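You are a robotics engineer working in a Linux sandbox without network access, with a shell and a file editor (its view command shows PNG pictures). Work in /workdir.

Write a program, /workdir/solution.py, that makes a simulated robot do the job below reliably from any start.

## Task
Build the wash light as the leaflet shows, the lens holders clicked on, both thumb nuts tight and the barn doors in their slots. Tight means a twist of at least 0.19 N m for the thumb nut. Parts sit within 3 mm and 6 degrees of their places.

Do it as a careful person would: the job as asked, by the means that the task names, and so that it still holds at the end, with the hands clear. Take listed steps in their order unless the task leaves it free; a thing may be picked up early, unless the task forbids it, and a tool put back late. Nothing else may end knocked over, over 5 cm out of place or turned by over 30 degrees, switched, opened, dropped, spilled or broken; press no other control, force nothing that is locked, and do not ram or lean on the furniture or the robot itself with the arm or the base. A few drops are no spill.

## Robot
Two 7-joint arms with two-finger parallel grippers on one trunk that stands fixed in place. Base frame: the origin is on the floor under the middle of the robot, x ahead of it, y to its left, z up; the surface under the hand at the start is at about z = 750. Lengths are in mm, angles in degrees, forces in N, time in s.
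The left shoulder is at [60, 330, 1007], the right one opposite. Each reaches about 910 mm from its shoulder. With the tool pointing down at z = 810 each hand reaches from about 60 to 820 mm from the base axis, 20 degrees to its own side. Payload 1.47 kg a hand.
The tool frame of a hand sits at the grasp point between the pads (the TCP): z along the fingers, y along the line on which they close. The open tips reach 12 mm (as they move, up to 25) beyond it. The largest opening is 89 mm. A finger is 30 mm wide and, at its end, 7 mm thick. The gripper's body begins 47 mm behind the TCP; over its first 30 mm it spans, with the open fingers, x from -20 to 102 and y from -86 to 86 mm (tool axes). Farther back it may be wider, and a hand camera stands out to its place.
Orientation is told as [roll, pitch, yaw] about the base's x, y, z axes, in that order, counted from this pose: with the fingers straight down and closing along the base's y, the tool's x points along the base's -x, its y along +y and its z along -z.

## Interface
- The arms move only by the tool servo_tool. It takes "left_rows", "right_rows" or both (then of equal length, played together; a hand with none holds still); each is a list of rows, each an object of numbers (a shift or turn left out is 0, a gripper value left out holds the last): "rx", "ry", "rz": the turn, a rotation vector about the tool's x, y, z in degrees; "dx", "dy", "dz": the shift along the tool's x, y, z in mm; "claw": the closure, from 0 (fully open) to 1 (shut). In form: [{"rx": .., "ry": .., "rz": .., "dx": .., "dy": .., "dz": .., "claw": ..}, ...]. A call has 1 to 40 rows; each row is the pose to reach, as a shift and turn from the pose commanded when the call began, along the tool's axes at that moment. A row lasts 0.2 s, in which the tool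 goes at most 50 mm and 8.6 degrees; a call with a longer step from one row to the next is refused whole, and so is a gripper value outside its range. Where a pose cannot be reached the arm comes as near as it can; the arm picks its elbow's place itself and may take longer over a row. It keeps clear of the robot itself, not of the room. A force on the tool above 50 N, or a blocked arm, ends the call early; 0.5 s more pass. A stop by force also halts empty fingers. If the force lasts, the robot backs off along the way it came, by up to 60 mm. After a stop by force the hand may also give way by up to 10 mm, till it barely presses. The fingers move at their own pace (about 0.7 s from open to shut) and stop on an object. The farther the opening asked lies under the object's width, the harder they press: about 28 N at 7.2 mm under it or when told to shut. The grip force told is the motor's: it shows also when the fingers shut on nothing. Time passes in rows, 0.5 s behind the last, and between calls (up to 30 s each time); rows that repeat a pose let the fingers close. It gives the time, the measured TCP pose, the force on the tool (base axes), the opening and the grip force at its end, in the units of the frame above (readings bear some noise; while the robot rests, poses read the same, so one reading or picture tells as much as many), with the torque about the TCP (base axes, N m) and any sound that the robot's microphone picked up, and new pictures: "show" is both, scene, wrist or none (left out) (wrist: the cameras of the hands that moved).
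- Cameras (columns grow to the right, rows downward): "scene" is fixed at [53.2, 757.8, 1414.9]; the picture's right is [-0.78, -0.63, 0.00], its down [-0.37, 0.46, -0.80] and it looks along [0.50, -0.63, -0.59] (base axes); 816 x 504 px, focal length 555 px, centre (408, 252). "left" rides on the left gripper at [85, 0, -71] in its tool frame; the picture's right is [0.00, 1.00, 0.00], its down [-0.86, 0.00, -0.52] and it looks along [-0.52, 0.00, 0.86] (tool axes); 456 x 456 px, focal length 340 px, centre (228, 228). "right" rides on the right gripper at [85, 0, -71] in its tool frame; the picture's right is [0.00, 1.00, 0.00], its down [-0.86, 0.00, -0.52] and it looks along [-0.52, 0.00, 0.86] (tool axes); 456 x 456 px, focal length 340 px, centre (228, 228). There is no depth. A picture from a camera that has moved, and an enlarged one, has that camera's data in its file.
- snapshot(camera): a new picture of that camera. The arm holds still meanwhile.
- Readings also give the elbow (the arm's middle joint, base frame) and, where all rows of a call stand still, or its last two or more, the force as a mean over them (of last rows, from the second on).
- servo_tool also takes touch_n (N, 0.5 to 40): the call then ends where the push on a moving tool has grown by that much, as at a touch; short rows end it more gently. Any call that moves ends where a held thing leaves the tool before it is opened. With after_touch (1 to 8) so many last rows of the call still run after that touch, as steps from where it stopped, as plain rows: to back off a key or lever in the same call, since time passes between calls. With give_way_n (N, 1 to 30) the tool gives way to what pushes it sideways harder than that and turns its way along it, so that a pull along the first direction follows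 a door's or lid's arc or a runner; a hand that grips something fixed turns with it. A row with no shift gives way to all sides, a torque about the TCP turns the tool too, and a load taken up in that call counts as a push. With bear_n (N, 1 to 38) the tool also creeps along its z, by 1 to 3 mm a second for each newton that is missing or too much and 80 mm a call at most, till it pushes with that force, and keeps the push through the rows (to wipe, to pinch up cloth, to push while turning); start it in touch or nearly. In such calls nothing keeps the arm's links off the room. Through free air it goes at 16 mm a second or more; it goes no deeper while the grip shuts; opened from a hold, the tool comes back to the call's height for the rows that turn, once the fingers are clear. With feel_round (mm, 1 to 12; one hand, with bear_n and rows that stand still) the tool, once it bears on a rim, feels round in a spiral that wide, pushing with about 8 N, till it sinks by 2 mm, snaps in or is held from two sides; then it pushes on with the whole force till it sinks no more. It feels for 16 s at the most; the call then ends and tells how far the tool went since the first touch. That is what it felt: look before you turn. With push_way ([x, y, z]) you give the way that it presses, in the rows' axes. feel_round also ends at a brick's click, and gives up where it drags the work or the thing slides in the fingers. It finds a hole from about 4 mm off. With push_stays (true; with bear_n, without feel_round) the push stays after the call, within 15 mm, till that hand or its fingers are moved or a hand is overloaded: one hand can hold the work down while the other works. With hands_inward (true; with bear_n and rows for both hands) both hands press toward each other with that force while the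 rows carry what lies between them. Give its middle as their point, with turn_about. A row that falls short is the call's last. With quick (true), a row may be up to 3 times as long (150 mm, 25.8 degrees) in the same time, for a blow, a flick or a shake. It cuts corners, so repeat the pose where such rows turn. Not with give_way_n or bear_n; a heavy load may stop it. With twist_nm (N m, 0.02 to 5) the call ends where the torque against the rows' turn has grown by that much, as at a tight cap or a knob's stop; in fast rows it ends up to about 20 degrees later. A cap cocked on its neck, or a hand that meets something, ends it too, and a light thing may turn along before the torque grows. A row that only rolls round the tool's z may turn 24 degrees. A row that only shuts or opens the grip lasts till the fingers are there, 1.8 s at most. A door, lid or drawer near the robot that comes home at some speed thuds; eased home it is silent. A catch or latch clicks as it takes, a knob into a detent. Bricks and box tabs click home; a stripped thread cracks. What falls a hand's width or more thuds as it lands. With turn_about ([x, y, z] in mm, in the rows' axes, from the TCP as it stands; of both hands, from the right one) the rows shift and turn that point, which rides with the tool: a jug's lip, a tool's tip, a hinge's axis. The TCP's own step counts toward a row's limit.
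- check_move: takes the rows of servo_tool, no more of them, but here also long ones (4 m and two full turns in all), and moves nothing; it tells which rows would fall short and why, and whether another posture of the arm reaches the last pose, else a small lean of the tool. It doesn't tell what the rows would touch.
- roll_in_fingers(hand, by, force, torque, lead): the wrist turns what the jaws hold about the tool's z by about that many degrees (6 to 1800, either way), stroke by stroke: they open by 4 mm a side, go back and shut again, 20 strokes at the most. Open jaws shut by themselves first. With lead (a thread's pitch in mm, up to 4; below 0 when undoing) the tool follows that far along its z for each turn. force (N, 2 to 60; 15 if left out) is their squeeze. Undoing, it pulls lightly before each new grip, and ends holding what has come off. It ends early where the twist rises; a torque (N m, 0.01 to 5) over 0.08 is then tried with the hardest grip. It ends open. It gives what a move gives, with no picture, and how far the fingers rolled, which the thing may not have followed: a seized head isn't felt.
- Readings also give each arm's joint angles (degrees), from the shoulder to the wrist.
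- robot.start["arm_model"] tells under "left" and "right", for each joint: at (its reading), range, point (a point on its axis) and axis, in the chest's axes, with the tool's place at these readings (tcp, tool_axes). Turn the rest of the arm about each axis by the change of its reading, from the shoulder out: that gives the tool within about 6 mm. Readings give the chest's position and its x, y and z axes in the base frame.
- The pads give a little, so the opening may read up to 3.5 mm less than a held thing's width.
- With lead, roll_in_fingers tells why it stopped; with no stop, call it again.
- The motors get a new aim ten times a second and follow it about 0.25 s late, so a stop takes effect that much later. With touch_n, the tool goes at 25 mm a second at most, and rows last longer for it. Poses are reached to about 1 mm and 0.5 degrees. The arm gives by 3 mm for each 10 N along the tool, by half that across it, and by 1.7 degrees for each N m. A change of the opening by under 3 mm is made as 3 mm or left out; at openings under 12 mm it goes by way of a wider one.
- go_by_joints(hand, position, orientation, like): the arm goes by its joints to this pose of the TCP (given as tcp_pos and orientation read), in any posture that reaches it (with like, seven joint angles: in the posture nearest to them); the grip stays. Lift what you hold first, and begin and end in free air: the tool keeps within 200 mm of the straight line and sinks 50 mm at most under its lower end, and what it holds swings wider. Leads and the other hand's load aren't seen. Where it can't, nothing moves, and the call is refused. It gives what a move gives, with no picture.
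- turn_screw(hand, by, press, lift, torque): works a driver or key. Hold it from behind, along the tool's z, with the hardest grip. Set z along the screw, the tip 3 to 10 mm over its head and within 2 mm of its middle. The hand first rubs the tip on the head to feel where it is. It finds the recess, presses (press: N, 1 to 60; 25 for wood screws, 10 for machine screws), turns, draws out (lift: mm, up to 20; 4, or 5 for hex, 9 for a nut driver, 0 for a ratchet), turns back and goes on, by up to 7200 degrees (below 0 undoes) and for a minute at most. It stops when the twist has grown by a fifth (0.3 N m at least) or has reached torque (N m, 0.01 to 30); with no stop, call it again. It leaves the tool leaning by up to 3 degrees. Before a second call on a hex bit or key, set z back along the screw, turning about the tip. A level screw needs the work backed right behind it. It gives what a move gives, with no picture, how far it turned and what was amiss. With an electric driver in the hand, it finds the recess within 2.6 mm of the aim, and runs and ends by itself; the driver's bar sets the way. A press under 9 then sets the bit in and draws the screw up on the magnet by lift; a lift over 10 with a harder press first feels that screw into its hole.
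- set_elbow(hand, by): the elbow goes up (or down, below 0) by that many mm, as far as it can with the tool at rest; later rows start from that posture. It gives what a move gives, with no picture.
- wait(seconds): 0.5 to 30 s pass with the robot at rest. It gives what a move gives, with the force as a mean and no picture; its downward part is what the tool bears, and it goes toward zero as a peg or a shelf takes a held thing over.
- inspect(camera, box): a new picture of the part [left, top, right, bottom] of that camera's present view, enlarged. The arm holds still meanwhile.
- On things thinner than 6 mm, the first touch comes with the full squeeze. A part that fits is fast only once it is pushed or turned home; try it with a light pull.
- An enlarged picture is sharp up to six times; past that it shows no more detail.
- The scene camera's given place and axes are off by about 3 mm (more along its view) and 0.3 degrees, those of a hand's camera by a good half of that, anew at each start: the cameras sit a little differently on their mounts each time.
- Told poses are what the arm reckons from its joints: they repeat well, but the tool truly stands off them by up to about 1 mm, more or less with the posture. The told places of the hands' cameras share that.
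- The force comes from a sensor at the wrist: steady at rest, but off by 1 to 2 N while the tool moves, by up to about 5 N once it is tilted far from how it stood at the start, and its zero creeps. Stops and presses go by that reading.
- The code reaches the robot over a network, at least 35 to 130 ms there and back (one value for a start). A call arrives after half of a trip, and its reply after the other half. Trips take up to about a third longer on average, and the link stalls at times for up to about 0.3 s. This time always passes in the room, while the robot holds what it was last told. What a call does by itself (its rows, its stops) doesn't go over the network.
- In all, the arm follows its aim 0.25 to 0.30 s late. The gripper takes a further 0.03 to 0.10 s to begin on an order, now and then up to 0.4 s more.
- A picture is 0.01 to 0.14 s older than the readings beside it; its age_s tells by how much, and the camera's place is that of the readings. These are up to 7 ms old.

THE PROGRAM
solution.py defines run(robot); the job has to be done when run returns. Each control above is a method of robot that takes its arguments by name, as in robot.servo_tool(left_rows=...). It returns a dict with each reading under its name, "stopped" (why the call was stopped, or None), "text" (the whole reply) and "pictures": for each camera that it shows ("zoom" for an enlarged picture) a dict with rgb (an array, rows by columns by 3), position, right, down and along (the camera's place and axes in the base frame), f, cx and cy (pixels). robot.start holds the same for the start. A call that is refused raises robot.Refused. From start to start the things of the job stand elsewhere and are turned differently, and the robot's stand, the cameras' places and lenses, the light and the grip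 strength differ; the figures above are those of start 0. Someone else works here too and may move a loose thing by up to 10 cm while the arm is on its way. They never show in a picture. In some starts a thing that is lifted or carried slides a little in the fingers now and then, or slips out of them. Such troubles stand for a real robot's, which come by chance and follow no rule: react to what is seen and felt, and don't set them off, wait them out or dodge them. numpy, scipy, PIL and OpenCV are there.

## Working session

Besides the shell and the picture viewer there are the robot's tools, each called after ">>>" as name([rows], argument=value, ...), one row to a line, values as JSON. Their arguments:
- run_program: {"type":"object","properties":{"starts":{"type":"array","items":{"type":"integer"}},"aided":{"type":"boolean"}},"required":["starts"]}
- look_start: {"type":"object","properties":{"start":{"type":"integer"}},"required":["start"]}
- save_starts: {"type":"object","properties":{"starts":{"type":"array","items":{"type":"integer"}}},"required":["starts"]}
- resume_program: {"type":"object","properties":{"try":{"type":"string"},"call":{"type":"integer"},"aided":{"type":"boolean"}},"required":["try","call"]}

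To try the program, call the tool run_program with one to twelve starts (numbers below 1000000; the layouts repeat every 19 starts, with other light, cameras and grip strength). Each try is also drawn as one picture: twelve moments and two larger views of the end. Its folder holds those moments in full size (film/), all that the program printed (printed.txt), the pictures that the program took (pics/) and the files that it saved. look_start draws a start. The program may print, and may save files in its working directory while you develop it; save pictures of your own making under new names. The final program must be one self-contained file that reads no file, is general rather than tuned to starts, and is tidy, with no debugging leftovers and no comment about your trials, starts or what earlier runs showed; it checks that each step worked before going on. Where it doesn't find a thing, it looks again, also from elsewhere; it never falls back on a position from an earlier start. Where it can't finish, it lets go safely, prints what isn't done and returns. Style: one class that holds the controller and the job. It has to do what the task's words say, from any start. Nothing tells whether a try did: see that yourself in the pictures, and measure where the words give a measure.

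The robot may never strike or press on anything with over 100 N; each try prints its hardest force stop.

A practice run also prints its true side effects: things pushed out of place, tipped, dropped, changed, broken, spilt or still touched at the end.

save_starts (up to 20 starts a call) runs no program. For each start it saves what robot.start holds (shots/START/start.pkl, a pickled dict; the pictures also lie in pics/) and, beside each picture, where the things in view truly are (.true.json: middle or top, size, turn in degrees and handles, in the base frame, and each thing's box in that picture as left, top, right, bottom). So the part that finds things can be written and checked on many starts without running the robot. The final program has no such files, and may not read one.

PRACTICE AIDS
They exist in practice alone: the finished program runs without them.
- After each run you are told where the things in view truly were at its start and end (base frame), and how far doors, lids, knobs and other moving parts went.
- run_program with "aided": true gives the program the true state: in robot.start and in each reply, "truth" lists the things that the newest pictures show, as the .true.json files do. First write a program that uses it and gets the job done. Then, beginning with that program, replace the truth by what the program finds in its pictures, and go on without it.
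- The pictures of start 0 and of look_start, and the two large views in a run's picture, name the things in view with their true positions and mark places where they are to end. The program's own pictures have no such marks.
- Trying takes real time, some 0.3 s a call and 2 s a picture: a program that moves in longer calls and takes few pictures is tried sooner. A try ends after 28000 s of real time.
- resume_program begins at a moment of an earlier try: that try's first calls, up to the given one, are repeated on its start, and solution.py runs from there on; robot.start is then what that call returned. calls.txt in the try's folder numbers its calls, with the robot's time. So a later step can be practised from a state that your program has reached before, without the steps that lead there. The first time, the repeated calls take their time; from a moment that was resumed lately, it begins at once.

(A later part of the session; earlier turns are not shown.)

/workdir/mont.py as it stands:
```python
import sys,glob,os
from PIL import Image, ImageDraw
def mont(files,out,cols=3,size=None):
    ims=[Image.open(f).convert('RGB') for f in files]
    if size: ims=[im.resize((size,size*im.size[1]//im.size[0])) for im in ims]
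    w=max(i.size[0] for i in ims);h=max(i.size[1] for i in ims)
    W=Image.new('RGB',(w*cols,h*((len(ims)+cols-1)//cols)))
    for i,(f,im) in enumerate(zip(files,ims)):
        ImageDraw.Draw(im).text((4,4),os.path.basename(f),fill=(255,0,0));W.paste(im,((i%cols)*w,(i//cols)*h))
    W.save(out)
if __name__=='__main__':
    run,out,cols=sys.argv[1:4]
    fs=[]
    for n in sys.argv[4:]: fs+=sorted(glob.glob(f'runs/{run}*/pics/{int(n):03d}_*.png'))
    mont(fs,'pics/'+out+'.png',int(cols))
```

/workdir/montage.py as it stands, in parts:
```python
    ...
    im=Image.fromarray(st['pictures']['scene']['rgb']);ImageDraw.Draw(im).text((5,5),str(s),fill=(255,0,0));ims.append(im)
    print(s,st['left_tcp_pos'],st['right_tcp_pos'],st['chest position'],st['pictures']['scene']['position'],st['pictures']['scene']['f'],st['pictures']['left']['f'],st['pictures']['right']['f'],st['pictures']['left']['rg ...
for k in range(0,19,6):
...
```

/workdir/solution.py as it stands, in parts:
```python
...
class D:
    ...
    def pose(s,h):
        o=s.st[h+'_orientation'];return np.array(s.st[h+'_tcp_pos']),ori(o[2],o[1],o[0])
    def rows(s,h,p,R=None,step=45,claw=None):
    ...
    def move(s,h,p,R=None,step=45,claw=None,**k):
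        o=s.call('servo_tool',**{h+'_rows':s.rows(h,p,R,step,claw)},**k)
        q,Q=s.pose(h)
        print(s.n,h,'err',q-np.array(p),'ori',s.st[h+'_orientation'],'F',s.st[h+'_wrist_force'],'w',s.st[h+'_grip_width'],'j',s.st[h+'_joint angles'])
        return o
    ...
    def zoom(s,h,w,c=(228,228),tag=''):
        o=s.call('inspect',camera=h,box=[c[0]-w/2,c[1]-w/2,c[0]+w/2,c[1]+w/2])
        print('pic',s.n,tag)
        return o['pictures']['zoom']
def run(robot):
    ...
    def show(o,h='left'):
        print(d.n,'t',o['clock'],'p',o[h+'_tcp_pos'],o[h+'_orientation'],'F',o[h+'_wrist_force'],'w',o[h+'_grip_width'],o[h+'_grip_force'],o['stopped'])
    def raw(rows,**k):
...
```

View /workdir/pics/a.png

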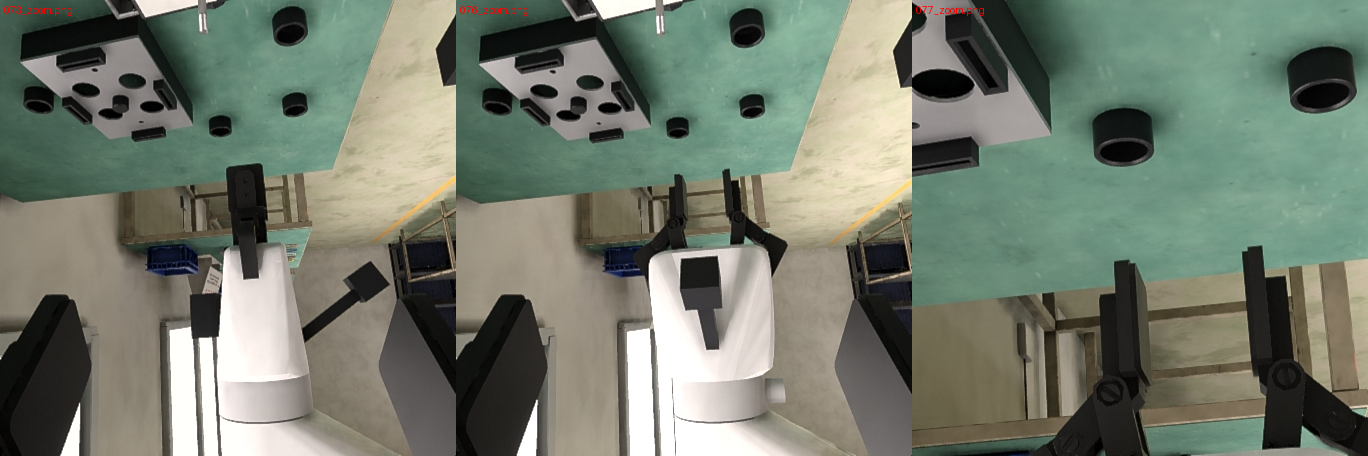

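```bash
cd /workdir && cat > dev1.py <<'E'
import numpy as np, pickle, time
from scipy.spatial.transform import Rotation as Rot
np.set_printoptions(precision=2,suppress=True,linewidth=200)
R0=np.diag([-1.,1,-1])
def ori(yaw,pitch=0,roll=0): return Rot.from_euler('xyz',[roll,pitch,yaw],degrees=True).as_matrix()@R0
CAMP=np.array([85.,0,-71]);CAMA=np.array([-.516,0,.8565])
def claw(w): return float(np.clip(np.interp(w,[0,17.8,36,48.6,61.9,88.9],[1,.8,.6,.45,.3,0]),0,1))
STD=('clock','text','stopped','pictures','truth','chest position','chest axes','arm_model')
class D:
    def __init__(s,robot):
        s.r=robot;s.st=dict(robot.start);s.n=0;s.cmd={h:s.pose(h) for h in('left','right')}
    def call(s,name,**k):
        o=getattr(s.r,name)(**k);s.st.update(o);s.n+=1;return o
    def show(s,o,h,tag=''):
        extra=[l for l in o['text'].split('\n') if not l.startswith(('left_','right_','clock','chest'))]
        print(s.n,tag,o[h+'_tcp_pos'],o[h+'_orientation'],'F',o[h+'_wrist_force'],'T',o[h+'_ft_torque'],'w',o[h+'_grip_width'],o[h+'_grip_force'],' '.join(extra).replace('the commanded pose now lies on the row\'s line, as far along as the tool got','').replace('the force on the tool changed by as much as was asked','TOUCH'))
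    def pose(s,h):
        o=s.st[h+'_orientation'];return np.array(s.st[h+'_tcp_pos']),ori(o[2],o[1],o[0])
    def move(s,h,p=None,R=None,step=45,w=None,v=False,n=1,**k):
        p0,Ra=s.cmd[h];R=Ra if R is None else R;p=p0 if p is None else np.array(p,float)
        d=Ra.T@(p-p0);rv=Rot.from_matrix(Ra.T@R).as_rotvec(degrees=True)
        n=int(max(n,np.ceil(np.linalg.norm(d)/step),np.ceil(np.linalg.norm(rv)/8)))
        rows=[dict(zip(('dx','dy','dz','rx','ry','rz'),map(float,np.r_[d,rv]*(i+1)/n))) for i in range(n)]
        if w is not None:
            for r in rows:r['claw']=claw(w)
        o=s.call('servo_tool',**{h+'_rows':rows},**k)
        q,Q=s.pose(h)
        if 'bear_n' in k:s.cmd[h]=(q,R)
        elif o['stopped']:
            e=p-p0;s.cmd[h]=(p0+e*np.clip((q-p0)@e/max(e@e,1e-9),0,1),R)
        else:s.cmd[h]=(p,R)
        if v or o['stopped'] or 'sound' in o['text'] or 'heard' in o['text']:s.show(o,h,v or '')
        return o
    def dz(s,h,z,**k):return s.move(h,s.cmd[h][0]+[0,0,z],**k)
    def look(s,h,t,dist,yaw,pitch=0):
        R=ori(yaw,pitch);p=np.array(t)-R@(CAMP+dist*CAMA)
        s.move(h,p,R)
    def zoom(s,h,w,c=(228,228),tag=''):
        o=s.call('inspect',camera=h,box=[c[0]-w/2,c[1]-w/2,c[0]+w/2,c[1]+w/2])
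        return o['pictures']['zoom']
    def pick(s,h,xy,z,yaw,w,up=900):
        s.move(h,[*xy,up],ori(yaw),w=w);s.move(h,[*xy,z+25]);s.move(h,[*xy,z],step=10);s.move(h,w=0,v='grip');s.move(h,[*xy,up])
E
cat dev1.py > solution.py; cat >> solution.py <<'E'
def run(robot):
    d=D(robot);h='left'
    d.move('right',[330,-400,1050],ori(-40))
    C=np.array([473.98,92.19]);a=np.radians(95.3);u=np.array([np.cos(a),np.sin(a)]);v=np.array([-u[1],u[0]])
    L=[C+29*(i*u+j*v) for i,j in((1,1),(-1,1),(1,-1),(-1,-1))]
    for k,xy in enumerate([(394,269),(383,430),(498,466),(719,335)]):
        d.pick(h,xy,778,95.3,56)
        d.move(h,[*L[k],870]);
        if k==0:d.zoom(h,456);d.zoom(h,170,(228,290))
        d.move(h,[*L[k],845],v='near')
        d.dz(h,-16,step=2,touch_n=3)
        if k==0:
            for i in range(12):
                o=d.dz(h,-1,v='p')
                if o['left_wrist_force'][2]>22:break
        else:
            d.move(h,bear_n=[0,12,20,28][k],n=8,v='bear')
        d.move(h,w=46,v='open');d.dz(h,50)
    d.zoom(h,456)
    d.pick(h,(355,81),778,5,56)
    d.move(h,[*L[0],885],ori(95.3));d.zoom(h,456);d.zoom(h,170,(228,290))
    d.move(h,[*L[0],860],v='near');d.dz(h,-25,step=2,touch_n=3)
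    for i in range(6):
        o=d.dz(h,-1,v='p')
        if o['left_wrist_force'][2]>10:break
    d.move(h,w=46,v='open');d.dz(h,50);d.zoom(h,456)
    print(o['truth'] if 'truth' in o else '')
E
```

```text
(no output)
```

>>> run_program(starts=[0])

```text
start 0: the program ran to its end; ended at 104 s after 75 calls; force stops 1, the hardest at 50 N; side effects: none; picture: runs/005_start0/film.png
truly, at the start (base frame, mm): wash light housing middle [483.0, 92.0, 800.0], turned -85.0 degrees; frosted lens middle [355.0, 81.0, 758.0], turned -22.0 degrees; frosted lens middle [397.0, -218.0, 758.0], turned 162.0 degrees; frosted lens middle [670.0, 53.0, 758.0], turned 176.0 degrees; frosted lens middle [454.0, -59.0, 758.0], turned -159.0 degrees; front cover middle [601.0, 320.0, 774.0], turned 94.0 degrees; cover spacer middle [429.0, -125.0, 765.0], turned -96.0 degrees; cover spacer middle [376.0, -158.0, 765.0], turned -136.0 degrees; long barn door middle [685.0, -186.0, 800.0], turned -68.0 degrees; long barn door middle [648.0, -202.0, 800.0], turned -68.0 degrees; short barn door middle [610.0, -217.0, 800.0], turned -68.0 degrees; short barn door middle [573.0, -232.0, 800.0], turned -68.0 degrees; lens holder middle [719.0, 335.0, 760.0], turned -72.0 degrees; lens holder middle [498.0, 466.0, 760.0], turned -122.0 degrees; lens holder middle [394.0, 269.0, 760.0], turned 105.0 degrees; lens holder middle [383.0, 430.0, 760.0], turned -67.0 degrees
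truly, at the end (base frame, mm): wash light housing middle [484.0, 92.0, 800.0], turned -85.0 degrees; frosted lens middle [444.0, 118.0, 819.0], turned 68.0 degrees; frosted lens middle [397.0, -218.0, 758.0], turned 162.0 degrees; frosted lens middle [670.0, 53.0, 758.0], turned 176.0 degrees; frosted lens middle [454.0, -59.0, 758.0], turned -159.0 degrees; front cover middle [601.0, 320.0, 774.0], turned 94.0 degrees; cover spacer middle [429.0, -125.0, 765.0], turned -96.0 degrees; cover spacer middle [376.0, -158.0, 765.0], turned -136.0 degrees; long barn door middle [685.0, -186.0, 800.0], turned -68.0 degrees; long barn door middle [648.0, -202.0, 800.0], turned -68.0 degrees; short barn door middle [610.0, -217.0, 800.0], turned -68.0 degrees; short barn door middle [573.0, -232.0, 800.0], turned -68.0 degrees; lens holder middle [504.0, 65.0, 817.0], turned -71.0 degrees; lens holder middle [499.0, 123.0, 817.0], turned -142.0 degrees; lens holder middle [338.0, 218.0, 760.0], turned 107.0 degrees; lens holder middle [447.0, 60.0, 817.0], turned -69.0 degrees
 w 34.6 27.1 left joints allow a turn about the tool's z of: [120.0, -270.0] stopped in row 3 (left hand): TOUCH; 
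54 bear [505.5, 66.2, 831.4] [0.7, 0.4, 95.2] F [-0.4, -0.1, -0.1] T [-0.02, -0.02, 0.01] w 34.6 26.6 left joints allow a turn about the tool's z of: [120.0, -270.0] stops so far: 1, the hardest at 50 N stopped in row 6 (left hand): the force on the tool passed its limit at 50 N (the readings are from after the stop); the commanded pose is now the measured one
55 open [505.6, 66.1, 832.5] [0.7, 0.4, 95.1] F [-0.3, 0.3, -0.2] T [-0.04, -0.03, 0.0] w 45.5 0.0 left joints allow a turn about the tool's z of: [120.0, -270.0] stops so far: 1, the hardest at 50 N
61 grip [355.0, 81.7, 779.8] [-0.3, 0.6, 4.7] F [-0.2, 0.1, 0.1] T [0.0, -0.02, 0.0] w 36.0 27.7 left joints allow a turn about the tool's z of: [40.0, -320.0] stops so far: 1, the hardest at 50 N
66 near [443.3, 119.1, 861.0] [0.5, 0.5, 95.3] F [-0.3, 0.5, -0.3] T [-0.06, -0.02, 0.01] w 36.0 27.9 left joints allow a turn about the tool's z of: [110.0, -230.0] stops so far: 1, the hardest at 50 N
67  [443.8, 118.5, 840.6] [0.5, 0.5, 95.3] F [-0.3, 0.4, 0.5] T [-0.02, -0.01, 0.0] w 36.0 27.8 left joints allow a turn about the tool's z of: [120.0, -230.0] stops so far: 1, the hardest at 50 N stopped in row 13 (left hand): TOUCH; 
68 p [443.6, 118.9, 840.6] [0.4, 0.6, 95.3] F [0.3, -0.4, 2.1] T [-0.05, -0.04, 0.0] w 36.0 28.1 left joints allow a turn about the tool's z of: [120.0, -230.0] stops so far: 1, the hardest at 50 N
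69 p [443.6, 119.0, 840.5] [0.5, 0.5, 95.3] F [-1.0, 0.6, 4.8] T [-0.03, -0.01, 0.0] w 36.0 28.6 left joints allow a turn about the tool's z of: [120.0, -230.0] stops so far: 1, the hardest at 50 N
70 p [443.7, 118.9, 840.5] [0.4, 0.5, 95.4] F [-0.7, 1.8, 6.5] T [0.03, -0.03, 0.01] w 36.0 27.3 left joints allow a turn about the tool's z of: [120.0, -230.0] stops so far: 1, the hardest at 50 N
71 p [443.9, 118.7, 840.5] [0.4, 0.5, 95.3] F [-2.6, 1.4, 9.0] T [0.02, 0.01, 0.0] w 36.0 28.1 left joints allow a turn about the tool's z of: [120.0, -230.0] stops so far: 1, the hardest at 50 N
72 p [444.2, 118.5, 840.4] [0.4, 0.5, 95.4] F [-2.1, 2.6, 10.7] T [0.05, 0.0, 0.01] w 36.0 27.9 left joints allow a turn about the tool's z of: [120.0, -230.0] stops so far: 1, the hardest at 50 N
73 open [443.8, 118.8, 840.5] [0.5, 0.5, 95.3] F [-0.3, 0.0, 0.1] T [0.0, -0.03, 0.0] w 46.5 0.1 left joints allow a turn about the tool's z of: [120.0, -230.0] stops so far: 1, the hardest at 50 N
```

```bash
cd /workdir && cat runs/005_start0/printed.txt; python3 -c "
from mont import *
mont(sorted(glob.glob('runs/005*/pics/*zoom.png')),'pics/a.png',3)"
```

```text
5 grip [393.6, 268.9, 777.9] [0.1, -0.2, 95.3] F [-0.1, 0.0, 0.0] T [-0.01, -0.01, 0.0] w 0.0 22.9 left joints allow a turn about the tool's z of: [100.0, -250.0]
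10 near [442.2, 117.5, 844.3] [0.1, -0.2, 95.3] F [-0.2, 0.1, 0.1] T [-0.01, -0.03, -0.01] w 0.0 23.2 left joints allow a turn about the tool's z of: [120.0, -230.0]
11  [442.2, 118.0, 835.4] [0.1, -0.2, 95.3] F [-0.3, 0.2, 0.5] T [-0.02, -0.04, 0.0] w 0.0 23.0 left joints allow a turn about the tool's z of: [120.0, -230.0] stopped in row 7 (left hand): TOUCH; 
12 p [442.3, 117.9, 835.4] [0.1, -0.1, 95.3] F [-0.6, 0.4, 2.6] T [-0.02, -0.02, -0.01] w 0.0 22.1 left joints allow a turn about the tool's z of: [120.0, -230.0]
13 p [442.3, 117.9, 835.4] [0.1, -0.1, 95.3] F [-1.6, 1.0, 4.9] T [0.01, 0.0, 0.0] w 0.0 21.7 left joints allow a turn about the tool's z of: [120.0, -230.0]
14 p [442.3, 117.9, 835.4] [0.1, -0.1, 95.3] F [-2.6, 1.7, 7.1] T [0.01, 0.04, 0.0] w 0.0 21.9 left joints allow a turn about the tool's z of: [120.0, -270.0]
15 p [442.4, 117.9, 835.3] [0.1, -0.1, 95.3] F [-3.7, 2.2, 9.4] T [0.03, 0.04, -0.01] w 0.0 22.0 left joints allow a turn about the tool's z of: [120.0, -270.0]
16 p [442.4, 117.9, 835.3] [0.1, -0.1, 95.3] F [-4.6, 2.9, 11.4] T [0.01, 0.06, -0.01] w 0.0 22.1 left joints allow a turn about the tool's z of: [120.0, -270.0]
17 p [442.4, 117.9, 835.3] [0.1, -0.1, 95.3] F [-5.6, 3.4, 13.7] T [0.03, 0.08, -0.02] w 0.0 21.9 left joints allow a turn about the tool's z of: [120.0, -270.0]
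18 p [442.4, 117.9, 835.3] [0.1, -0.1, 95.3] F [-6.4, 4.1, 15.7] T [0.04, 0.12, -0.01] w 0.0 21.7 left joints allow a turn about the tool's z of: [120.0, -270.0]
19 p [442.4, 117.9, 835.3] [0.1, -0.1, 95.3] F [-7.4, 4.6, 18.0] T [0.07, 0.14, -0.02] w 0.0 21.9 left joints allow a turn about the tool's z of: [120.0, -270.0]
20 p [442.4, 117.9, 835.3] [0.1, -0.1, 95.3] F [-8.5, 5.2, 20.2] T [0.08, 0.13, -0.02] w 0.0 21.8 left joints allow a turn about the tool's z of: [120.0, -270.0]
21 p [442.4, 117.9, 835.3] [0.1, -0.1, 95.3] F [-9.3, 5.8, 22.3] T [0.08, 0.18, -0.02] w 0.0 21.7 left joints allow a turn about the tool's z of: [120.0, -270.0]
22 open [442.0, 118.3, 835.3] [0.1, -0.2, 95.3] F [-0.2, -0.1, 0.0] T [0.02, -0.02, 0.0] w 45.8 0.0 left joints allow a turn about the tool's z of: [120.0, -230.0]
27 grip [382.3, 429.4, 778.1] [0.1, -0.1, 95.3] F [-0.3, 0.0, 0.0] T [0.0, -0.05, 0.0] w 34.6 28.5 left joints allow a turn about the tool's z of: [120.0, -270.0]
30 near [448.2, 60.3, 845.2] [0.1, -0.1, 95.3] F [-0.4, 0.0, -0.2] T [0.01, -0.05, -0.01] w 34.6 28.0 left joints allow a turn about the tool's z of: [120.0, -260.0]
31  [447.6, 60.5, 837.8] [0.1, -0.1, 95.3] F [-0.4, 0.1, -0.1] T [-0.02, -0.05, 0.0] w 34.6 27.7 left joints allow a turn about the tool's z of: [130.0, -260.0] stopped in row 6 (left hand): TOUCH; 
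32 bear [447.2, 59.5, 836.8] [0.3, -0.1, 95.2] F [-6.6, 3.0, 12.5] T [0.07, 0.21, -0.02] w 34.6 27.8 left joints allow a turn about the tool's z of: [130.0, -260.0]
33 open [447.0, 59.7, 836.4] [0.4, -0.2, 95.2] F [-0.3, 0.3, -0.1] T [-0.03, -0.04, 0.0] w 45.8 0.0 left joints allow a turn about the tool's z of: [130.0, -260.0]
38 grip [499.1, 466.9, 774.7] [-0.1, 0.0, 95.2] F [-0.7, -0.4, 5.1] T [-0.05, 0.1, 0.0] w 35.7 28.0 left joints allow a turn about the tool's z of: [70.0, -320.0]
41 near [500.4, 124.3, 839.3] [-0.1, 0.0, 95.3] F [-0.2, 0.0, -0.2] T [0.0, -0.03, 0.0] w 35.7 27.8 left joints allow a turn about the tool's z of: [110.0, -270.0]
42  [500.1, 123.8, 834.9] [-0.1, 0.0, 95.2] F [-0.3, 0.1, -0.1] T [-0.04, -0.02, 0.0] w 35.7 28.0 left joints allow a turn about the tool's z of: [120.0, -270.0] stopped in row 5 (left hand): TOUCH; 
43 bear [500.1, 123.3, 831.4] [0.1, 0.2, 95.1] F [-9.2, 2.3, 18.9] T [0.04, 0.33, 0.0] w 34.6 27.8 left joints allow a turn about the tool's z of: [120.0, -270.0]
44 open [499.9, 123.7, 831.3] [0.1, 0.2, 95.1] F [-0.1, 0.2, -0.2] T [-0.03, -0.01, 0.0] w 45.5 0.0 left joints allow a turn about the tool's z of: [120.0, -270.0]
49 grip [720.5, 336.1, 774.6] [-0.1, 0.1, 95.4] F [-2.9, 0.1, 10.0] T [-0.03, 0.22, 0.02] w 34.6 27.8 left joints allow a turn about the tool's z of: [110.0, -290.0]
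52 near [506.0, 66.6, 834.5] [0.2, 0.1, 95.2] F [-0.7, 0.0, 1.0] T [-0.05, 0.02, 0.0] w 34.6 27.6 left joints allow a turn about the tool's z of: [120.0, -270.0]
53  [505.5, 66.8, 833.7] [0.2, 0.1, 95.2] F [-1.1, -0.2, 0.0] T [-0.03, 0.03, 0.0] w 34.6 27.1 left joints allow a turn about the tool's z of: [120.0, -270.0] stopped in row 3 (left hand): TOUCH; 
54 bear [505.5, 66.2, 831.4] [0.7, 0.4, 95.2] F [-0.4, -0.1, -0.1] T [-0.02, -0.02, 0.01] w 34.6 26.6 left joints allow a turn about the tool's z of: [120.0, -270.0] stops so far: 1, the hardest at 50 N stopped in row 6 (left hand): the force on the tool passed its limit at 50 N (the readings are from after the stop); the commanded pose is now the measured one
55 open [505.6, 66.1, 832.5] [0.7, 0.4, 95.1] F [-0.3, 0.3, -0.2] T [-0.04, -0.03, 0.0] w 45.5 0.0 left joints allow a turn about the tool's z of: [120.0, -270.0] stops so far: 1, the hardest at 50 N
61 grip [355.0, 81.7, 779.8] [-0.3, 0.6, 4.7] F [-0.2, 0.1, 0.1] T [0.0, -0.02, 0.0] w 36.0 27.7 left joints allow a turn about the tool's z of: [40.0, -320.0] stops so far: 1, the hardest at 50 N
66 near [443.3, 119.1, 861.0] [0.5, 0.5, 95.3] F [-0.3, 0.5, -0.3] T [-0.06, -0.02, 0.01] w 36.0 27.9 left joints allow a turn about the tool's z of: [110.0, -230.0] stops so far: 1, the hardest at 50 N
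67  [443.8, 118.5, 840.6] [0.5, 0.5, 95.3] F [-0.3, 0.4, 0.5] T [-0.02, -0.01, 0.0] w 36.0 27.8 left joints allow a turn about the tool's z of: [120.0, -230.0] stops so far: 1, the hardest at 50 N stopped in row 13 (left hand): TOUCH; 
68 p [443.6, 118.9, 840.6] [0.4, 0.6, 95.3] F [0.3, -0.4, 2.1] T [-0.05, -0.04, 0.0] w 36.0 28.1 left joints allow a turn about the tool's z of: [120.0, -230.0] stops so far: 1, the hardest at 50 N
69 p [443.6, 119.0, 840.5] [0.5, 0.5, 95.3] F [-1.0, 0.6, 4.8] T [-0.03, -0.01, 0.0] w 36.0 28.6 left joints allow a turn about the tool's z of: [120.0, -230.0] stops so far: 1, the hardest at 50 N
70 p [443.7, 118.9, 840.5] [0.4, 0.5, 95.4] F [-0.7, 1.8, 6.5] T [0.03, -0.03, 0.01] w 36.0 27.3 left joints allow a turn about the tool's z of: [120.0, -230.0] stops so far: 1, the hardest at 50 N
71 p [443.9, 118.7, 840.5] [0.4, 0.5, 95.3] F [-2.6, 1.4, 9.0] T [0.02, 0.01, 0.0] w 36.0 28.1 left joints allow a turn about the tool's z of: [120.0, -230.0] stops so far: 1, the hardest at 50 N
72 p [444.2, 118.5, 840.4] [0.4, 0.5, 95.4] F [-2.1, 2.6, 10.7] T [0.05, 0.0, 0.01] w 36.0 27.9 left joints allow a turn about the tool's z of: [120.0, -230.0] stops so far: 1, the hardest at 50 N
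73 open [443.8, 118.8, 840.5] [0.5, 0.5, 95.3] F [-0.3, 0.0, 0.1] T [0.0, -0.03, 0.0] w 46.5 0.1 left joints allow a turn about the tool's z of: [120.0, -230.0] stops so far: 1, the hardest at 50 N
```

View /workdir/pics/a.png

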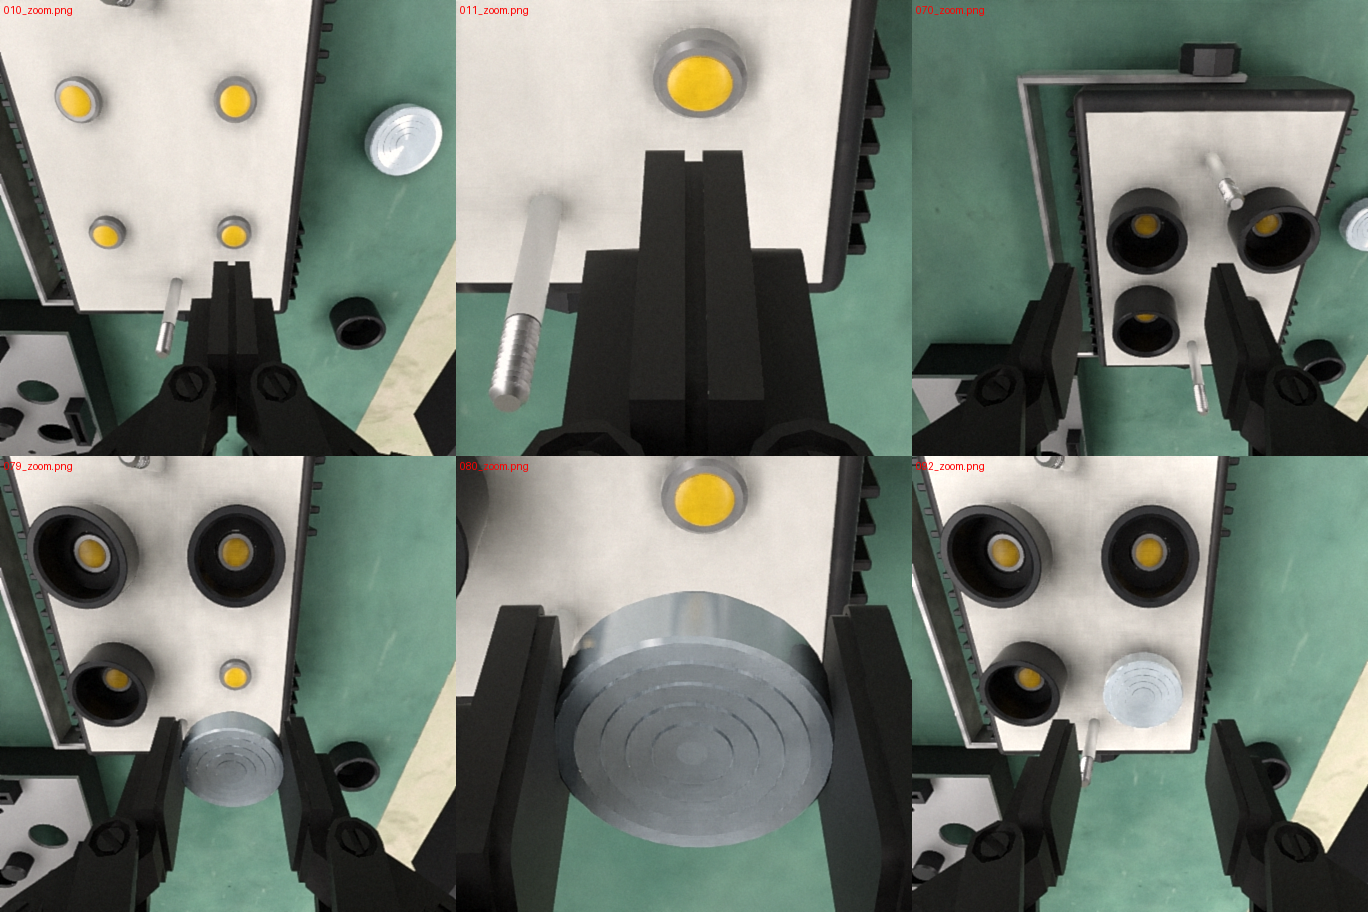

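```bash
cd /workdir && python3 - <<'E'
s=open('dev1.py').read()
s=s.replace("""if not l.startswith(('left_','right_','clock','chest'))]""","""if not (l.split(':')[0].split('_',1)[-1] in ('tcp_pos','orientation','wrist_force','ft_torque','grip_width','grip_force','joint angles','elbow','mean force') or l.startswith(('clock','chest','left joints allow','right joints allow','stops so far')))]""")
s=s.replace("""        if 'bear_n' in k:s.cmd[h]=(q,R)
        elif o['stopped']:""","""        if 'bear_n' in k or 'give_way_n' in k:s.cmd[h]=(q,Q);s.dirty[h]=True
        elif o['stopped']:""")
s=s.replace("""        else:s.cmd[h]=(p,R)
""","""        else:
            s.cmd[h]=(p,R)
            if np.linalg.norm(d)>8 and np.linalg.norm(o[h+'_wrist_force'])<3:
                a=1 if s.dirty[h] else .3;s.dirty[h]=False
                s.cmd[h]=(p+a*(q-p),R@Rot.from_rotvec(a*Rot.from_matrix(R.T@Q).as_rotvec()).as_matrix())
""")
s=s.replace("s.n=0;","s.n=0;s.dirty={'left':False,'right':False};")
s=s[:s.index('    def pick')]+'''    def true(s,name,near,h):
        o=s.call('snapshot',camera=h)
        return min((t for t in o['truth'] if name in t['name']),key=lambda t:np.linalg.norm(np.array(t['centre'][:2])-near[:2]))
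    def pick(s,h,name,xy,z,yaw,w,up=900):
        s.move(h,[*xy,up+20],ori(yaw),w=w);s.move(h,[*xy,up],ori(yaw))
        if name:xy=s.true(name,xy,h)['centre'][:2]
        s.move(h,[*xy,z+40],ori(yaw));s.move(h,[*xy,z],ori(yaw),step=15);s.move(h,w=0,v='grip');s.move(h,[*xy,up],ori(yaw))
    def tr(s,name,h):
        t=s.true(name,s.pose(h)[0],h);print('   truth',t['centre'],t['size'],t['yaw'],t['tilt'],t['foot_top_z'])
C=np.array([473.98,92.19]);a=np.radians(95.3);u=np.array([np.cos(a),np.sin(a)]);v=np.array([-u[1],u[0]])
L=[C+29*(i*u+j*v) for i,j in((1,1),(-1,1),(1,-1),(-1,-1))]
'''
open('dev1.py','w').write(s)
E
cat dev1.py > solution.py; cat >> solution.py <<'E'
def run(robot):
    d=D(robot);h='left';R=ori(95.3)
    d.move('right',[330,-400,1050],ori(-40))
    for k,xy in enumerate([(394,269),(383,430),(498,466),(719,335)]):
        d.pick(h,'holder',xy,779,95.3,56)
        d.move(h,[*L[k],890],R);
        d.move(h,[*L[k],846],R,v='near')
        d.dz(h,-16,step=2,touch_n=3)
        if k==0:
            for i in range(20):
                F=np.array(d.st['left_wrist_force'])
                o=d.move(h,d.cmd[h][0]+[F[0]*.15,F[1]*.15,-1],v='p')
                if o['left_wrist_force'][2]>30:break
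        elif k==1:
            for f in (5,10,15,20,25,30):d.move(h,bear_n=f,give_way_n=1,n=6,v='bear%d'%f)
        elif k==2:
            d.move(h,bear_n=20,feel_round=3,n=4,v='feel')
        else:
            d.move(h,bear_n=20,give_way_n=2,n=15,v='bear')
        d.tr('holder',h)
        d.move(h,w=46,v='open');d.dz(h,50);d.tr('holder',h)
E
```

```text
(no output)
```

>>> run_program(starts=[0], aided=true)

```text
start 0: the program ran to its end; ended at 113 s after 85 calls; force stops 0; side effects: none; picture: runs/006_start0/film.png
truly, at the start (base frame, mm): wash light housing middle [483.0, 92.0, 800.0], turned -85.0 degrees; frosted lens middle [355.0, 81.0, 758.0], turned -22.0 degrees; frosted lens middle [397.0, -218.0, 758.0], turned 162.0 degrees; frosted lens middle [670.0, 53.0, 758.0], turned 176.0 degrees; frosted lens middle [454.0, -59.0, 758.0], turned -159.0 degrees; front cover middle [601.0, 320.0, 774.0], turned 94.0 degrees; cover spacer middle [429.0, -125.0, 765.0], turned -96.0 degrees; cover spacer middle [376.0, -158.0, 765.0], turned -136.0 degrees; long barn door middle [685.0, -186.0, 800.0], turned -68.0 degrees; long barn door middle [648.0, -202.0, 800.0], turned -68.0 degrees; short barn door middle [610.0, -217.0, 800.0], turned -68.0 degrees; short barn door middle [573.0, -232.0, 800.0], turned -68.0 degrees; lens holder middle [719.0, 335.0, 760.0], turned -72.0 degrees; lens holder middle [498.0, 466.0, 760.0], turned -122.0 degrees; lens holder middle [394.0, 269.0, 760.0], turned 105.0 degrees; lens holder middle [383.0, 430.0, 760.0], turned -67.0 degrees
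truly, at the end (base frame, mm): wash light housing middle [483.0, 93.0, 800.0], turned -85.0 degrees; frosted lens middle [355.0, 81.0, 758.0], turned -22.0 degrees; frosted lens middle [397.0, -218.0, 758.0], turned 162.0 degrees; frosted lens middle [670.0, 53.0, 758.0], turned 176.0 degrees; frosted lens middle [454.0, -59.0, 758.0], turned -159.0 degrees; front cover middle [601.0, 320.0, 774.0], turned 94.0 degrees; cover spacer middle [429.0, -125.0, 765.0], turned -96.0 degrees; cover spacer middle [376.0, -158.0, 765.0], turned -136.0 degrees; short barn door middle [573.0, -232.0, 800.0], turned -68.0 degrees; lens holder middle [503.0, 66.0, 816.0], turned -72.0 degrees; lens holder middle [498.0, 124.0, 816.0], turned -127.0 degrees; lens holder middle [440.0, 119.0, 816.0], turned 107.0 degrees; lens holder middle [445.0, 61.0, 817.0], turned -69.0 degrees; thumb nut middle [394.0, -76.0, 760.0], turned -45.0 degrees; thumb nut middle [293.0, 32.0, 760.0], turned -135.0 degrees; door holder middle [629.0, -210.0, 763.0], turned -68.0 degrees
-0.01] w 34.6 27.7 stopped in row 6 (left hand): TOUCH; 
46 bear5 [448.5, 60.0, 839.5] [-0.2, 0.1, 95.4] F [-0.1, -0.5, 3.3] T [0.0, -0.04, -0.01] w 34.6 27.7 
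47 bear10 [448.6, 59.9, 839.4] [-0.2, -0.3, 95.5] F [-0.2, 0.7, 9.7] T [0.08, 0.02, -0.01] w 34.6 28.4 
48 bear15 [448.5, 59.9, 839.4] [-0.4, -0.1, 95.5] F [0.0, -0.3, 13.9] T [0.11, 0.03, 0.0] w 34.6 27.9 
49 bear20 [448.7, 59.8, 839.3] [0.1, -0.2, 95.4] F [-0.5, 0.1, 18.6] T [0.1, 0.07, 0.0] w 34.6 28.0 
50 bear25 [448.7, 59.9, 839.3] [0.0, 0.1, 95.4] F [0.7, 0.1, 22.8] T [0.03, 0.09, -0.01] w 34.6 27.6 
51 bear30 [448.6, 60.0, 830.8] [0.1, 0.4, 95.3] F [-2.2, 0.3, 25.9] T [0.04, 0.08, -0.03] w 34.6 27.6 
   truth [449.0, 59.0, 821.0] [36.0, 36.0, 20.0] -70.0 1 [810.0, 831.0]
53 open [448.5, 60.2, 830.8] [0.1, 0.3, 95.3] F [-0.2, 0.1, -0.1] T [-0.01, -0.02, 0.0] w 45.5 0.0 
   truth [449.0, 59.0, 819.0] [36.0, 36.0, 20.0] -70.0 11 [804.0, 834.0]
61 grip [497.7, 465.8, 779.7] [0.1, -0.3, 95.4] F [-0.2, 0.1, -0.2] T [-0.02, -0.03, 0.0] w 35.7 27.8 
64 near [499.5, 122.7, 846.3] [0.0, -0.1, 95.5] F [-0.2, -0.1, -0.3] T [0.01, -0.03, 0.01] w 35.3 27.9 
65  [499.5, 122.8, 839.2] [0.1, -0.2, 95.5] F [-0.4, 0.2, -0.1] T [-0.03, 0.0, 0.0] w 35.3 28.0 stopped in row 6 (left hand): TOUCH; 
66 feel [498.3, 122.3, 835.7] [0.2, -1.6, 95.3] F [-0.3, -0.4, 0.7] T [-0.03, -0.02, 0.0] w 35.3 27.8 the left tool went since the first touch: [-1.0, -0.4, -3.7] heard: snap stopped in row 4 (left hand): it sank and bears again, or is held from two sides; the commanded pose is now the measured one
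   truth [498.0, 124.0, 816.0] [36.0, 36.0, 20.0] -127.0 0 [806.0, 826.0]
68 open [498.3, 122.4, 835.6] [0.2, -1.6, 95.3] F [-0.3, 0.2, 0.0] T [-0.03, -0.03, 0.0] w 45.8 0.0 
   truth [498.0, 124.0, 816.0] [36.0, 36.0, 20.0] -127.0 0 [806.0, 826.0]
76 grip [719.2, 334.5, 778.3] [0.1, 0.0, 95.3] F [-0.3, 0.3, 0.1] T [-0.05, -0.03, 0.0] w 34.6 27.8 
79 near [504.7, 66.1, 845.4] [0.1, 0.0, 95.3] F [-0.2, 0.2, 0.0] T [-0.03, -0.02, 0.0] w 34.6 27.8 
80  [504.2, 65.6, 837.6] [0.1, 0.0, 95.3] F [-0.5, 0.2, 0.0] T [-0.04, -0.03, 0.01] w 34.6 27.4 stopped in row 6 (left hand): TOUCH; 
81 bear [503.2, 65.6, 833.6] [0.1, 0.2, 95.3] F [-0.9, 0.5, 20.0] T [-0.06, -0.13, -0.03] w 34.6 27.5 heard: snap
   truth [503.0, 66.0, 816.0] [36.0, 36.0, 20.0] -72.0 0 [806.0, 826.0]
83 open [503.2, 65.6, 833.6] [0.1, 0.2, 95.2] F [-0.5, 0.1, 0.1] T [-0.02, -0.07, 0.0] w 45.8 0.1 
   truth [503.0, 66.0, 816.0] [36.0, 36.0, 20.0] -72.0 0 [806.0, 826.0]
```

```bash
cd /workdir && head -c 5000 runs/006_start0/printed.txt
```

```text
7 grip [394.2, 268.9, 778.6] [-0.1, 0.0, 95.2] F [-0.3, 0.1, 0.2] T [-0.02, -0.04, -0.01] w 35.3 27.8 
10 near [442.5, 117.5, 846.5] [-0.1, 0.0, 95.2] F [-0.3, -0.1, -0.3] T [0.01, -0.04, 0.0] w 35.3 27.8 
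11  [441.9, 117.9, 837.8] [-0.1, -0.1, 95.2] F [-0.7, 0.0, 0.1] T [0.0, -0.02, 0.0] w 35.3 27.8 stopped in row 6 (left hand): TOUCH; 
12 p [441.9, 117.8, 837.7] [-0.1, 0.0, 95.2] F [-1.3, 0.2, 2.3] T [0.02, 0.01, 0.0] w 35.3 27.8 
13 p [441.2, 117.9, 835.6] [0.0, -0.1, 95.2] F [-0.4, -0.7, -0.1] T [0.06, 0.03, 0.01] w 35.3 28.1 
14 p [441.3, 117.9, 835.5] [0.0, -0.1, 95.2] F [-1.7, -0.1, -0.2] T [-0.01, 0.0, 0.0] w 35.3 27.7 
15 p [441.3, 117.7, 835.4] [0.0, -0.1, 95.2] F [-3.4, 1.6, 2.7] T [0.05, 0.06, -0.01] w 35.3 27.4 
16 p [441.3, 117.7, 835.4] [-0.1, 0.0, 95.2] F [-3.2, 0.9, 4.3] T [0.04, 0.03, -0.01] w 35.3 27.7 
17 p [441.2, 117.7, 835.4] [-0.2, 0.1, 95.2] F [-2.7, 0.1, 5.5] T [0.03, 0.04, 0.0] w 35.3 27.9 
18 p [441.2, 117.7, 835.3] [-0.2, 0.0, 95.2] F [-2.2, 1.4, 7.2] T [0.06, 0.03, -0.01] w 35.3 27.2 
19 p [441.2, 117.6, 835.3] [-0.3, 0.1, 95.2] F [-2.9, 1.9, 9.1] T [0.08, 0.07, -0.01] w 35.3 27.8 
20 p [441.1, 117.6, 835.3] [-0.3, 0.2, 95.2] F [-2.7, 1.3, 10.6] T [0.05, 0.07, 0.0] w 35.3 27.8 
21 p [441.2, 117.6, 835.2] [-0.3, 0.2, 95.2] F [-3.5, 1.8, 12.5] T [0.06, 0.09, 0.0] w 35.3 28.2 
22 p [441.1, 117.6, 835.2] [-0.4, 0.3, 95.2] F [-3.1, 1.1, 13.7] T [0.01, 0.09, 0.0] w 35.3 27.4 
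23 p [441.1, 117.5, 835.1] [-0.5, 0.3, 95.3] F [-2.7, 2.4, 15.1] T [0.03, 0.04, -0.01] w 35.3 27.5 
24 p [441.0, 117.5, 834.6] [-0.7, 0.4, 95.2] F [-1.9, 1.4, 15.9] T [0.02, 0.04, -0.01] w 35.3 27.7 
25 p [440.8, 118.0, 834.1] [-0.4, 0.5, 95.2] F [-2.6, 2.2, 17.0] T [-0.05, 0.18, -0.04] w 35.3 27.0 heard: snap
26 p [440.8, 118.0, 834.1] [-0.4, 0.6, 95.2] F [-2.7, 2.3, 18.8] T [-0.02, 0.18, -0.02] w 35.3 26.9 
27 p [440.8, 118.0, 834.1] [-0.5, 0.6, 95.2] F [-1.8, 1.2, 19.7] T [-0.02, 0.21, -0.01] w 35.3 27.1 
28 p [440.8, 118.0, 834.1] [-0.5, 0.6, 95.2] F [-3.0, 1.8, 22.0] T [-0.01, 0.19, -0.02] w 35.3 27.4 
29 p [440.8, 118.0, 834.1] [-0.5, 0.6, 95.2] F [-4.1, 2.3, 24.2] T [0.02, 0.21, -0.04] w 35.3 27.1 
30 p [440.7, 118.0, 834.0] [-0.7, 0.7, 95.1] F [-3.6, 1.4, 25.1] T [0.04, 0.18, -0.04] w 35.3 27.7 
31 p [440.7, 118.1, 834.0] [-0.9, 0.7, 95.2] F [-1.6, 1.4, 25.7] T [0.04, 0.18, -0.05] w 35.3 27.1 
   truth [441.0, 118.0, 816.0] [36.0, 36.0, 20.0] 108.0 0 [806.0, 826.0]
33 open [440.7, 118.1, 834.0] [-0.8, 0.7, 95.1] F [-0.4, 0.1, 0.0] T [-0.01, -0.05, -0.01] w 45.8 0.1 
   truth [441.0, 118.0, 816.0] [36.0, 36.0, 20.0] 108.0 0 [806.0, 826.0]
41 grip [383.0, 430.0, 779.2] [0.0, -0.1, 95.4] F [-0.3, 0.0, 0.0] T [0.0, -0.05, 0.0] w 34.6 28.1 
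44 near [448.1, 60.3, 845.6] [0.0, -0.1, 95.4] F [-0.2, 0.2, -0.3] T [-0.03, -0.02, 0.0] w 34.6 27.7 
45  [448.7, 59.8, 839.4] [0.0, -0.1, 95.4] F [-0.4, 0.0, -0.3] T [-0.01, -0.06, -0.01] w 34.6 27.7 stopped in row 6 (left hand): TOUCH; 
46 bear5 [448.5, 60.0, 839.5] [-0.2, 0.1, 95.4] F [-0.1, -0.5, 3.3] T [0.0, -0.04, -0.01] w 34.6 27.7 
47 bear10 [448.6, 59.9, 839.4] [-0.2, -0.3, 95.5] F [-0.2, 0.7, 9.7] T [0.08, 0.02, -0.01] w 34.6 28.4 
48 bear15 [448.5, 59.9, 839.4] [-0.4, -0.1, 95.5] F [0.0, -0.3, 13.9] T [0.11, 0.03, 0.0] w 34.6 27.9 
49 bear20 [448.7, 59.8, 839.3] [0.1, -0.2, 95.4] F [-0.5, 0.1, 18.6] T [0.1, 0.07, 0.0] w 34.6 28.0 
50 bear25 [448.7, 59.9, 839.3] [0.0, 0.1, 95.4] F [0.7, 0.1, 22.8] T [0.03, 0.09, -0.01] w 34.6 27.6 
51 bear30 [448.6, 60.0, 830.8] [0.1, 0.4, 95.3] F [-2.2, 0.3, 25.9] T [0.04, 0.08, -0.03] w 34.6 27.6 
   truth [449.0, 59.0, 821.0] [36.0, 36.0, 20.0] -70.0 1 [810.0, 831.0]
53 open [448.5, 60.2, 830.8] [0.1, 0.3, 95.3] F [-0.2, 0.1, -0.1] T [-0.01, -0.02, 0.0] w 45.5 0.0 
   truth [449.0, 59.0, 819.0] [36.0, 36.0, 20.0] -70.0 11 [804.0, 834.0]
61 grip [497.7, 465.8, 779.7] [0.1, -0.3, 95.4] F [-0.2, 0.1, -0.2] T [-0.02, -0.03, 0.0] w 35.7 27.8 
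64 near [499.5, 122.7, 846.3] [0.0, -0.1, 95.5] F [-0.2, -0.1, -0.3] T [0.01, -0.03, 0.01] w 35.3 27.9 
65  [499.5, 122.8, 839.2] [0.1, -0.2, 95.5] F [-0.4, 0.2, -0.1] T [-0.03, 0.0, 0.0] w 35.3 28.0 stopped in row 6 (left hand): TOUCH; 
66 feel [498.3, 122.3, 835.7] [0.2, -1.6, 95.3] F [-0.3, -0.4, 0.7] T [-0.03, -0.02, 0.0] w 35.3 27.8 the left tool went since the first touch: [-1.0, -0.4, -3.7] heard: snap stopped in row 4 (left hand): it sank and bears again, or is held from two sides; the commanded pose is now the measured one
   truth [498.0, 124.0, 816.0] [36.0, 36.0, 20.0] -127.0 0 [806.0, 826.0]
68 open [498.3, 122.4, 835.6] [0.2, -1.6, 95.3] F [-0.3, 0.2, 0.0] T [-0.03, -0.03, 0.0] w 45.8 0.0 
   truth [498.0, 124.0, 816.0] [36.0, 36.0, 20.0] -127.0 0 [806.0, 826.0]
76 grip [719.2, 334.5, 778.3] [0.1, 0.0, 95.3] F [-0.3, 0.3, 0.1] T [-0.05, -0.03, 0.0] w 34.6 27.8 
79 near [504.7, 66.1, 845.4] [0.1, 0.0, 95.3] F [-0.2, 0.2, 0.0] T [-0.03, -0.02, 0.0] w 34.6 27.8 
80  [504.2, 65.6, 837.6] [0.1, 0.0, 95.3] F [-0.5, 0.2, 0.0] T [-0.04, -0.03, 0.01] w 34.6 27.4 stopped in row 6 (left han
```

```bash
cd /workdir && cat dev1.py > solution.py; cat >> solution.py <<'E'
def run(robot):
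    d=D(robot);h='right'
    seen={}
    def dump(o):
        for t in o['truth']:
            if t['name'] not in seen: seen[t['name']]=t;print(t)
    d.move('left',[330,300,1050],ori(40))
    d.pick(h,'door',(573,-232),835,-68,24,up=930)
    d.zoom(h,456);d.zoom(h,200,(228,260))
    d.move(h,[480,-130,960],ori(-180+0.01));
    d.tr('door',h)
    d.look('left',[480,-130,920],250,-10+0,0);
    d.move('left',[440,120,1000],ori(-20+0,-20,-50));
    dump(d.call('snapshot',camera='left'))
    dump(d.call('snapshot',camera='scene'))
    def zs(P,w):
        p=robot.start['pictures']['scene'];e=np.array(P)-p['position'];z=e@p['along'];c=(408+p['f']*(e@p['right'])/z,252+p['f']*(e@p['down'])/z)
        d.call('inspect',camera='scene',box=[c[0]-w*.8,c[1]-w*.5,c[0]+w*.8,c[1]+w*.5])
    d.move('left',[330,500,1050],ori(60))
    zs([480,-130,920],84)
    d.move(h,[480,-130,960],ori(-140));zs([480,-130,920],84)
    d.move(h,[480,-130,960],ori(-50));zs([480,-130,920],84)
    d.move(h,[330,-400,1000],ori(-60))
    h='left'
    d.look(h,[601,320,790],200,94,31)
    p=d.call('snapshot',camera=h)['pictures'][h]
    def zh(P,w):
        e=np.array(P)-p['position'];z=e@p['along'];c=(228+p['f']*(e@p['right'])/z,228+p['f']*(e@p['down'])/z);d.zoom(h,w,c)
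    a=np.radians(94);uu=np.array([np.cos(a),np.sin(a),0]);vv=np.array([-uu[1],uu[0],0]);Cc=np.array([602.4,321,790])
    for off in (87*uu,58*vv):
        d.look(h,Cc+off,170,94,31);d.zoom(h,130)
        d.look(h,Cc+off,170,94,0);d.zoom(h,130)
        d.look(h,Cc+off,170,184,0);d.zoom(h,130)
    d.pick(h,'front',(601,320),812,94,40,up=900)
    d.zoom(h,456);d.tr('front',h);d.show(d.call('wait',seconds=1),h,'w')
    d.move(h,[601,320,900],ori(184));d.zoom(h,456);d.tr('front',h)
    d.move(h,[520,250,1080],ori(94,-60));zs([560,250,1050],200)
    d.move(h,[601,320,900],ori(94));d.tr('front',h)
E
```

```text
(no output)
```

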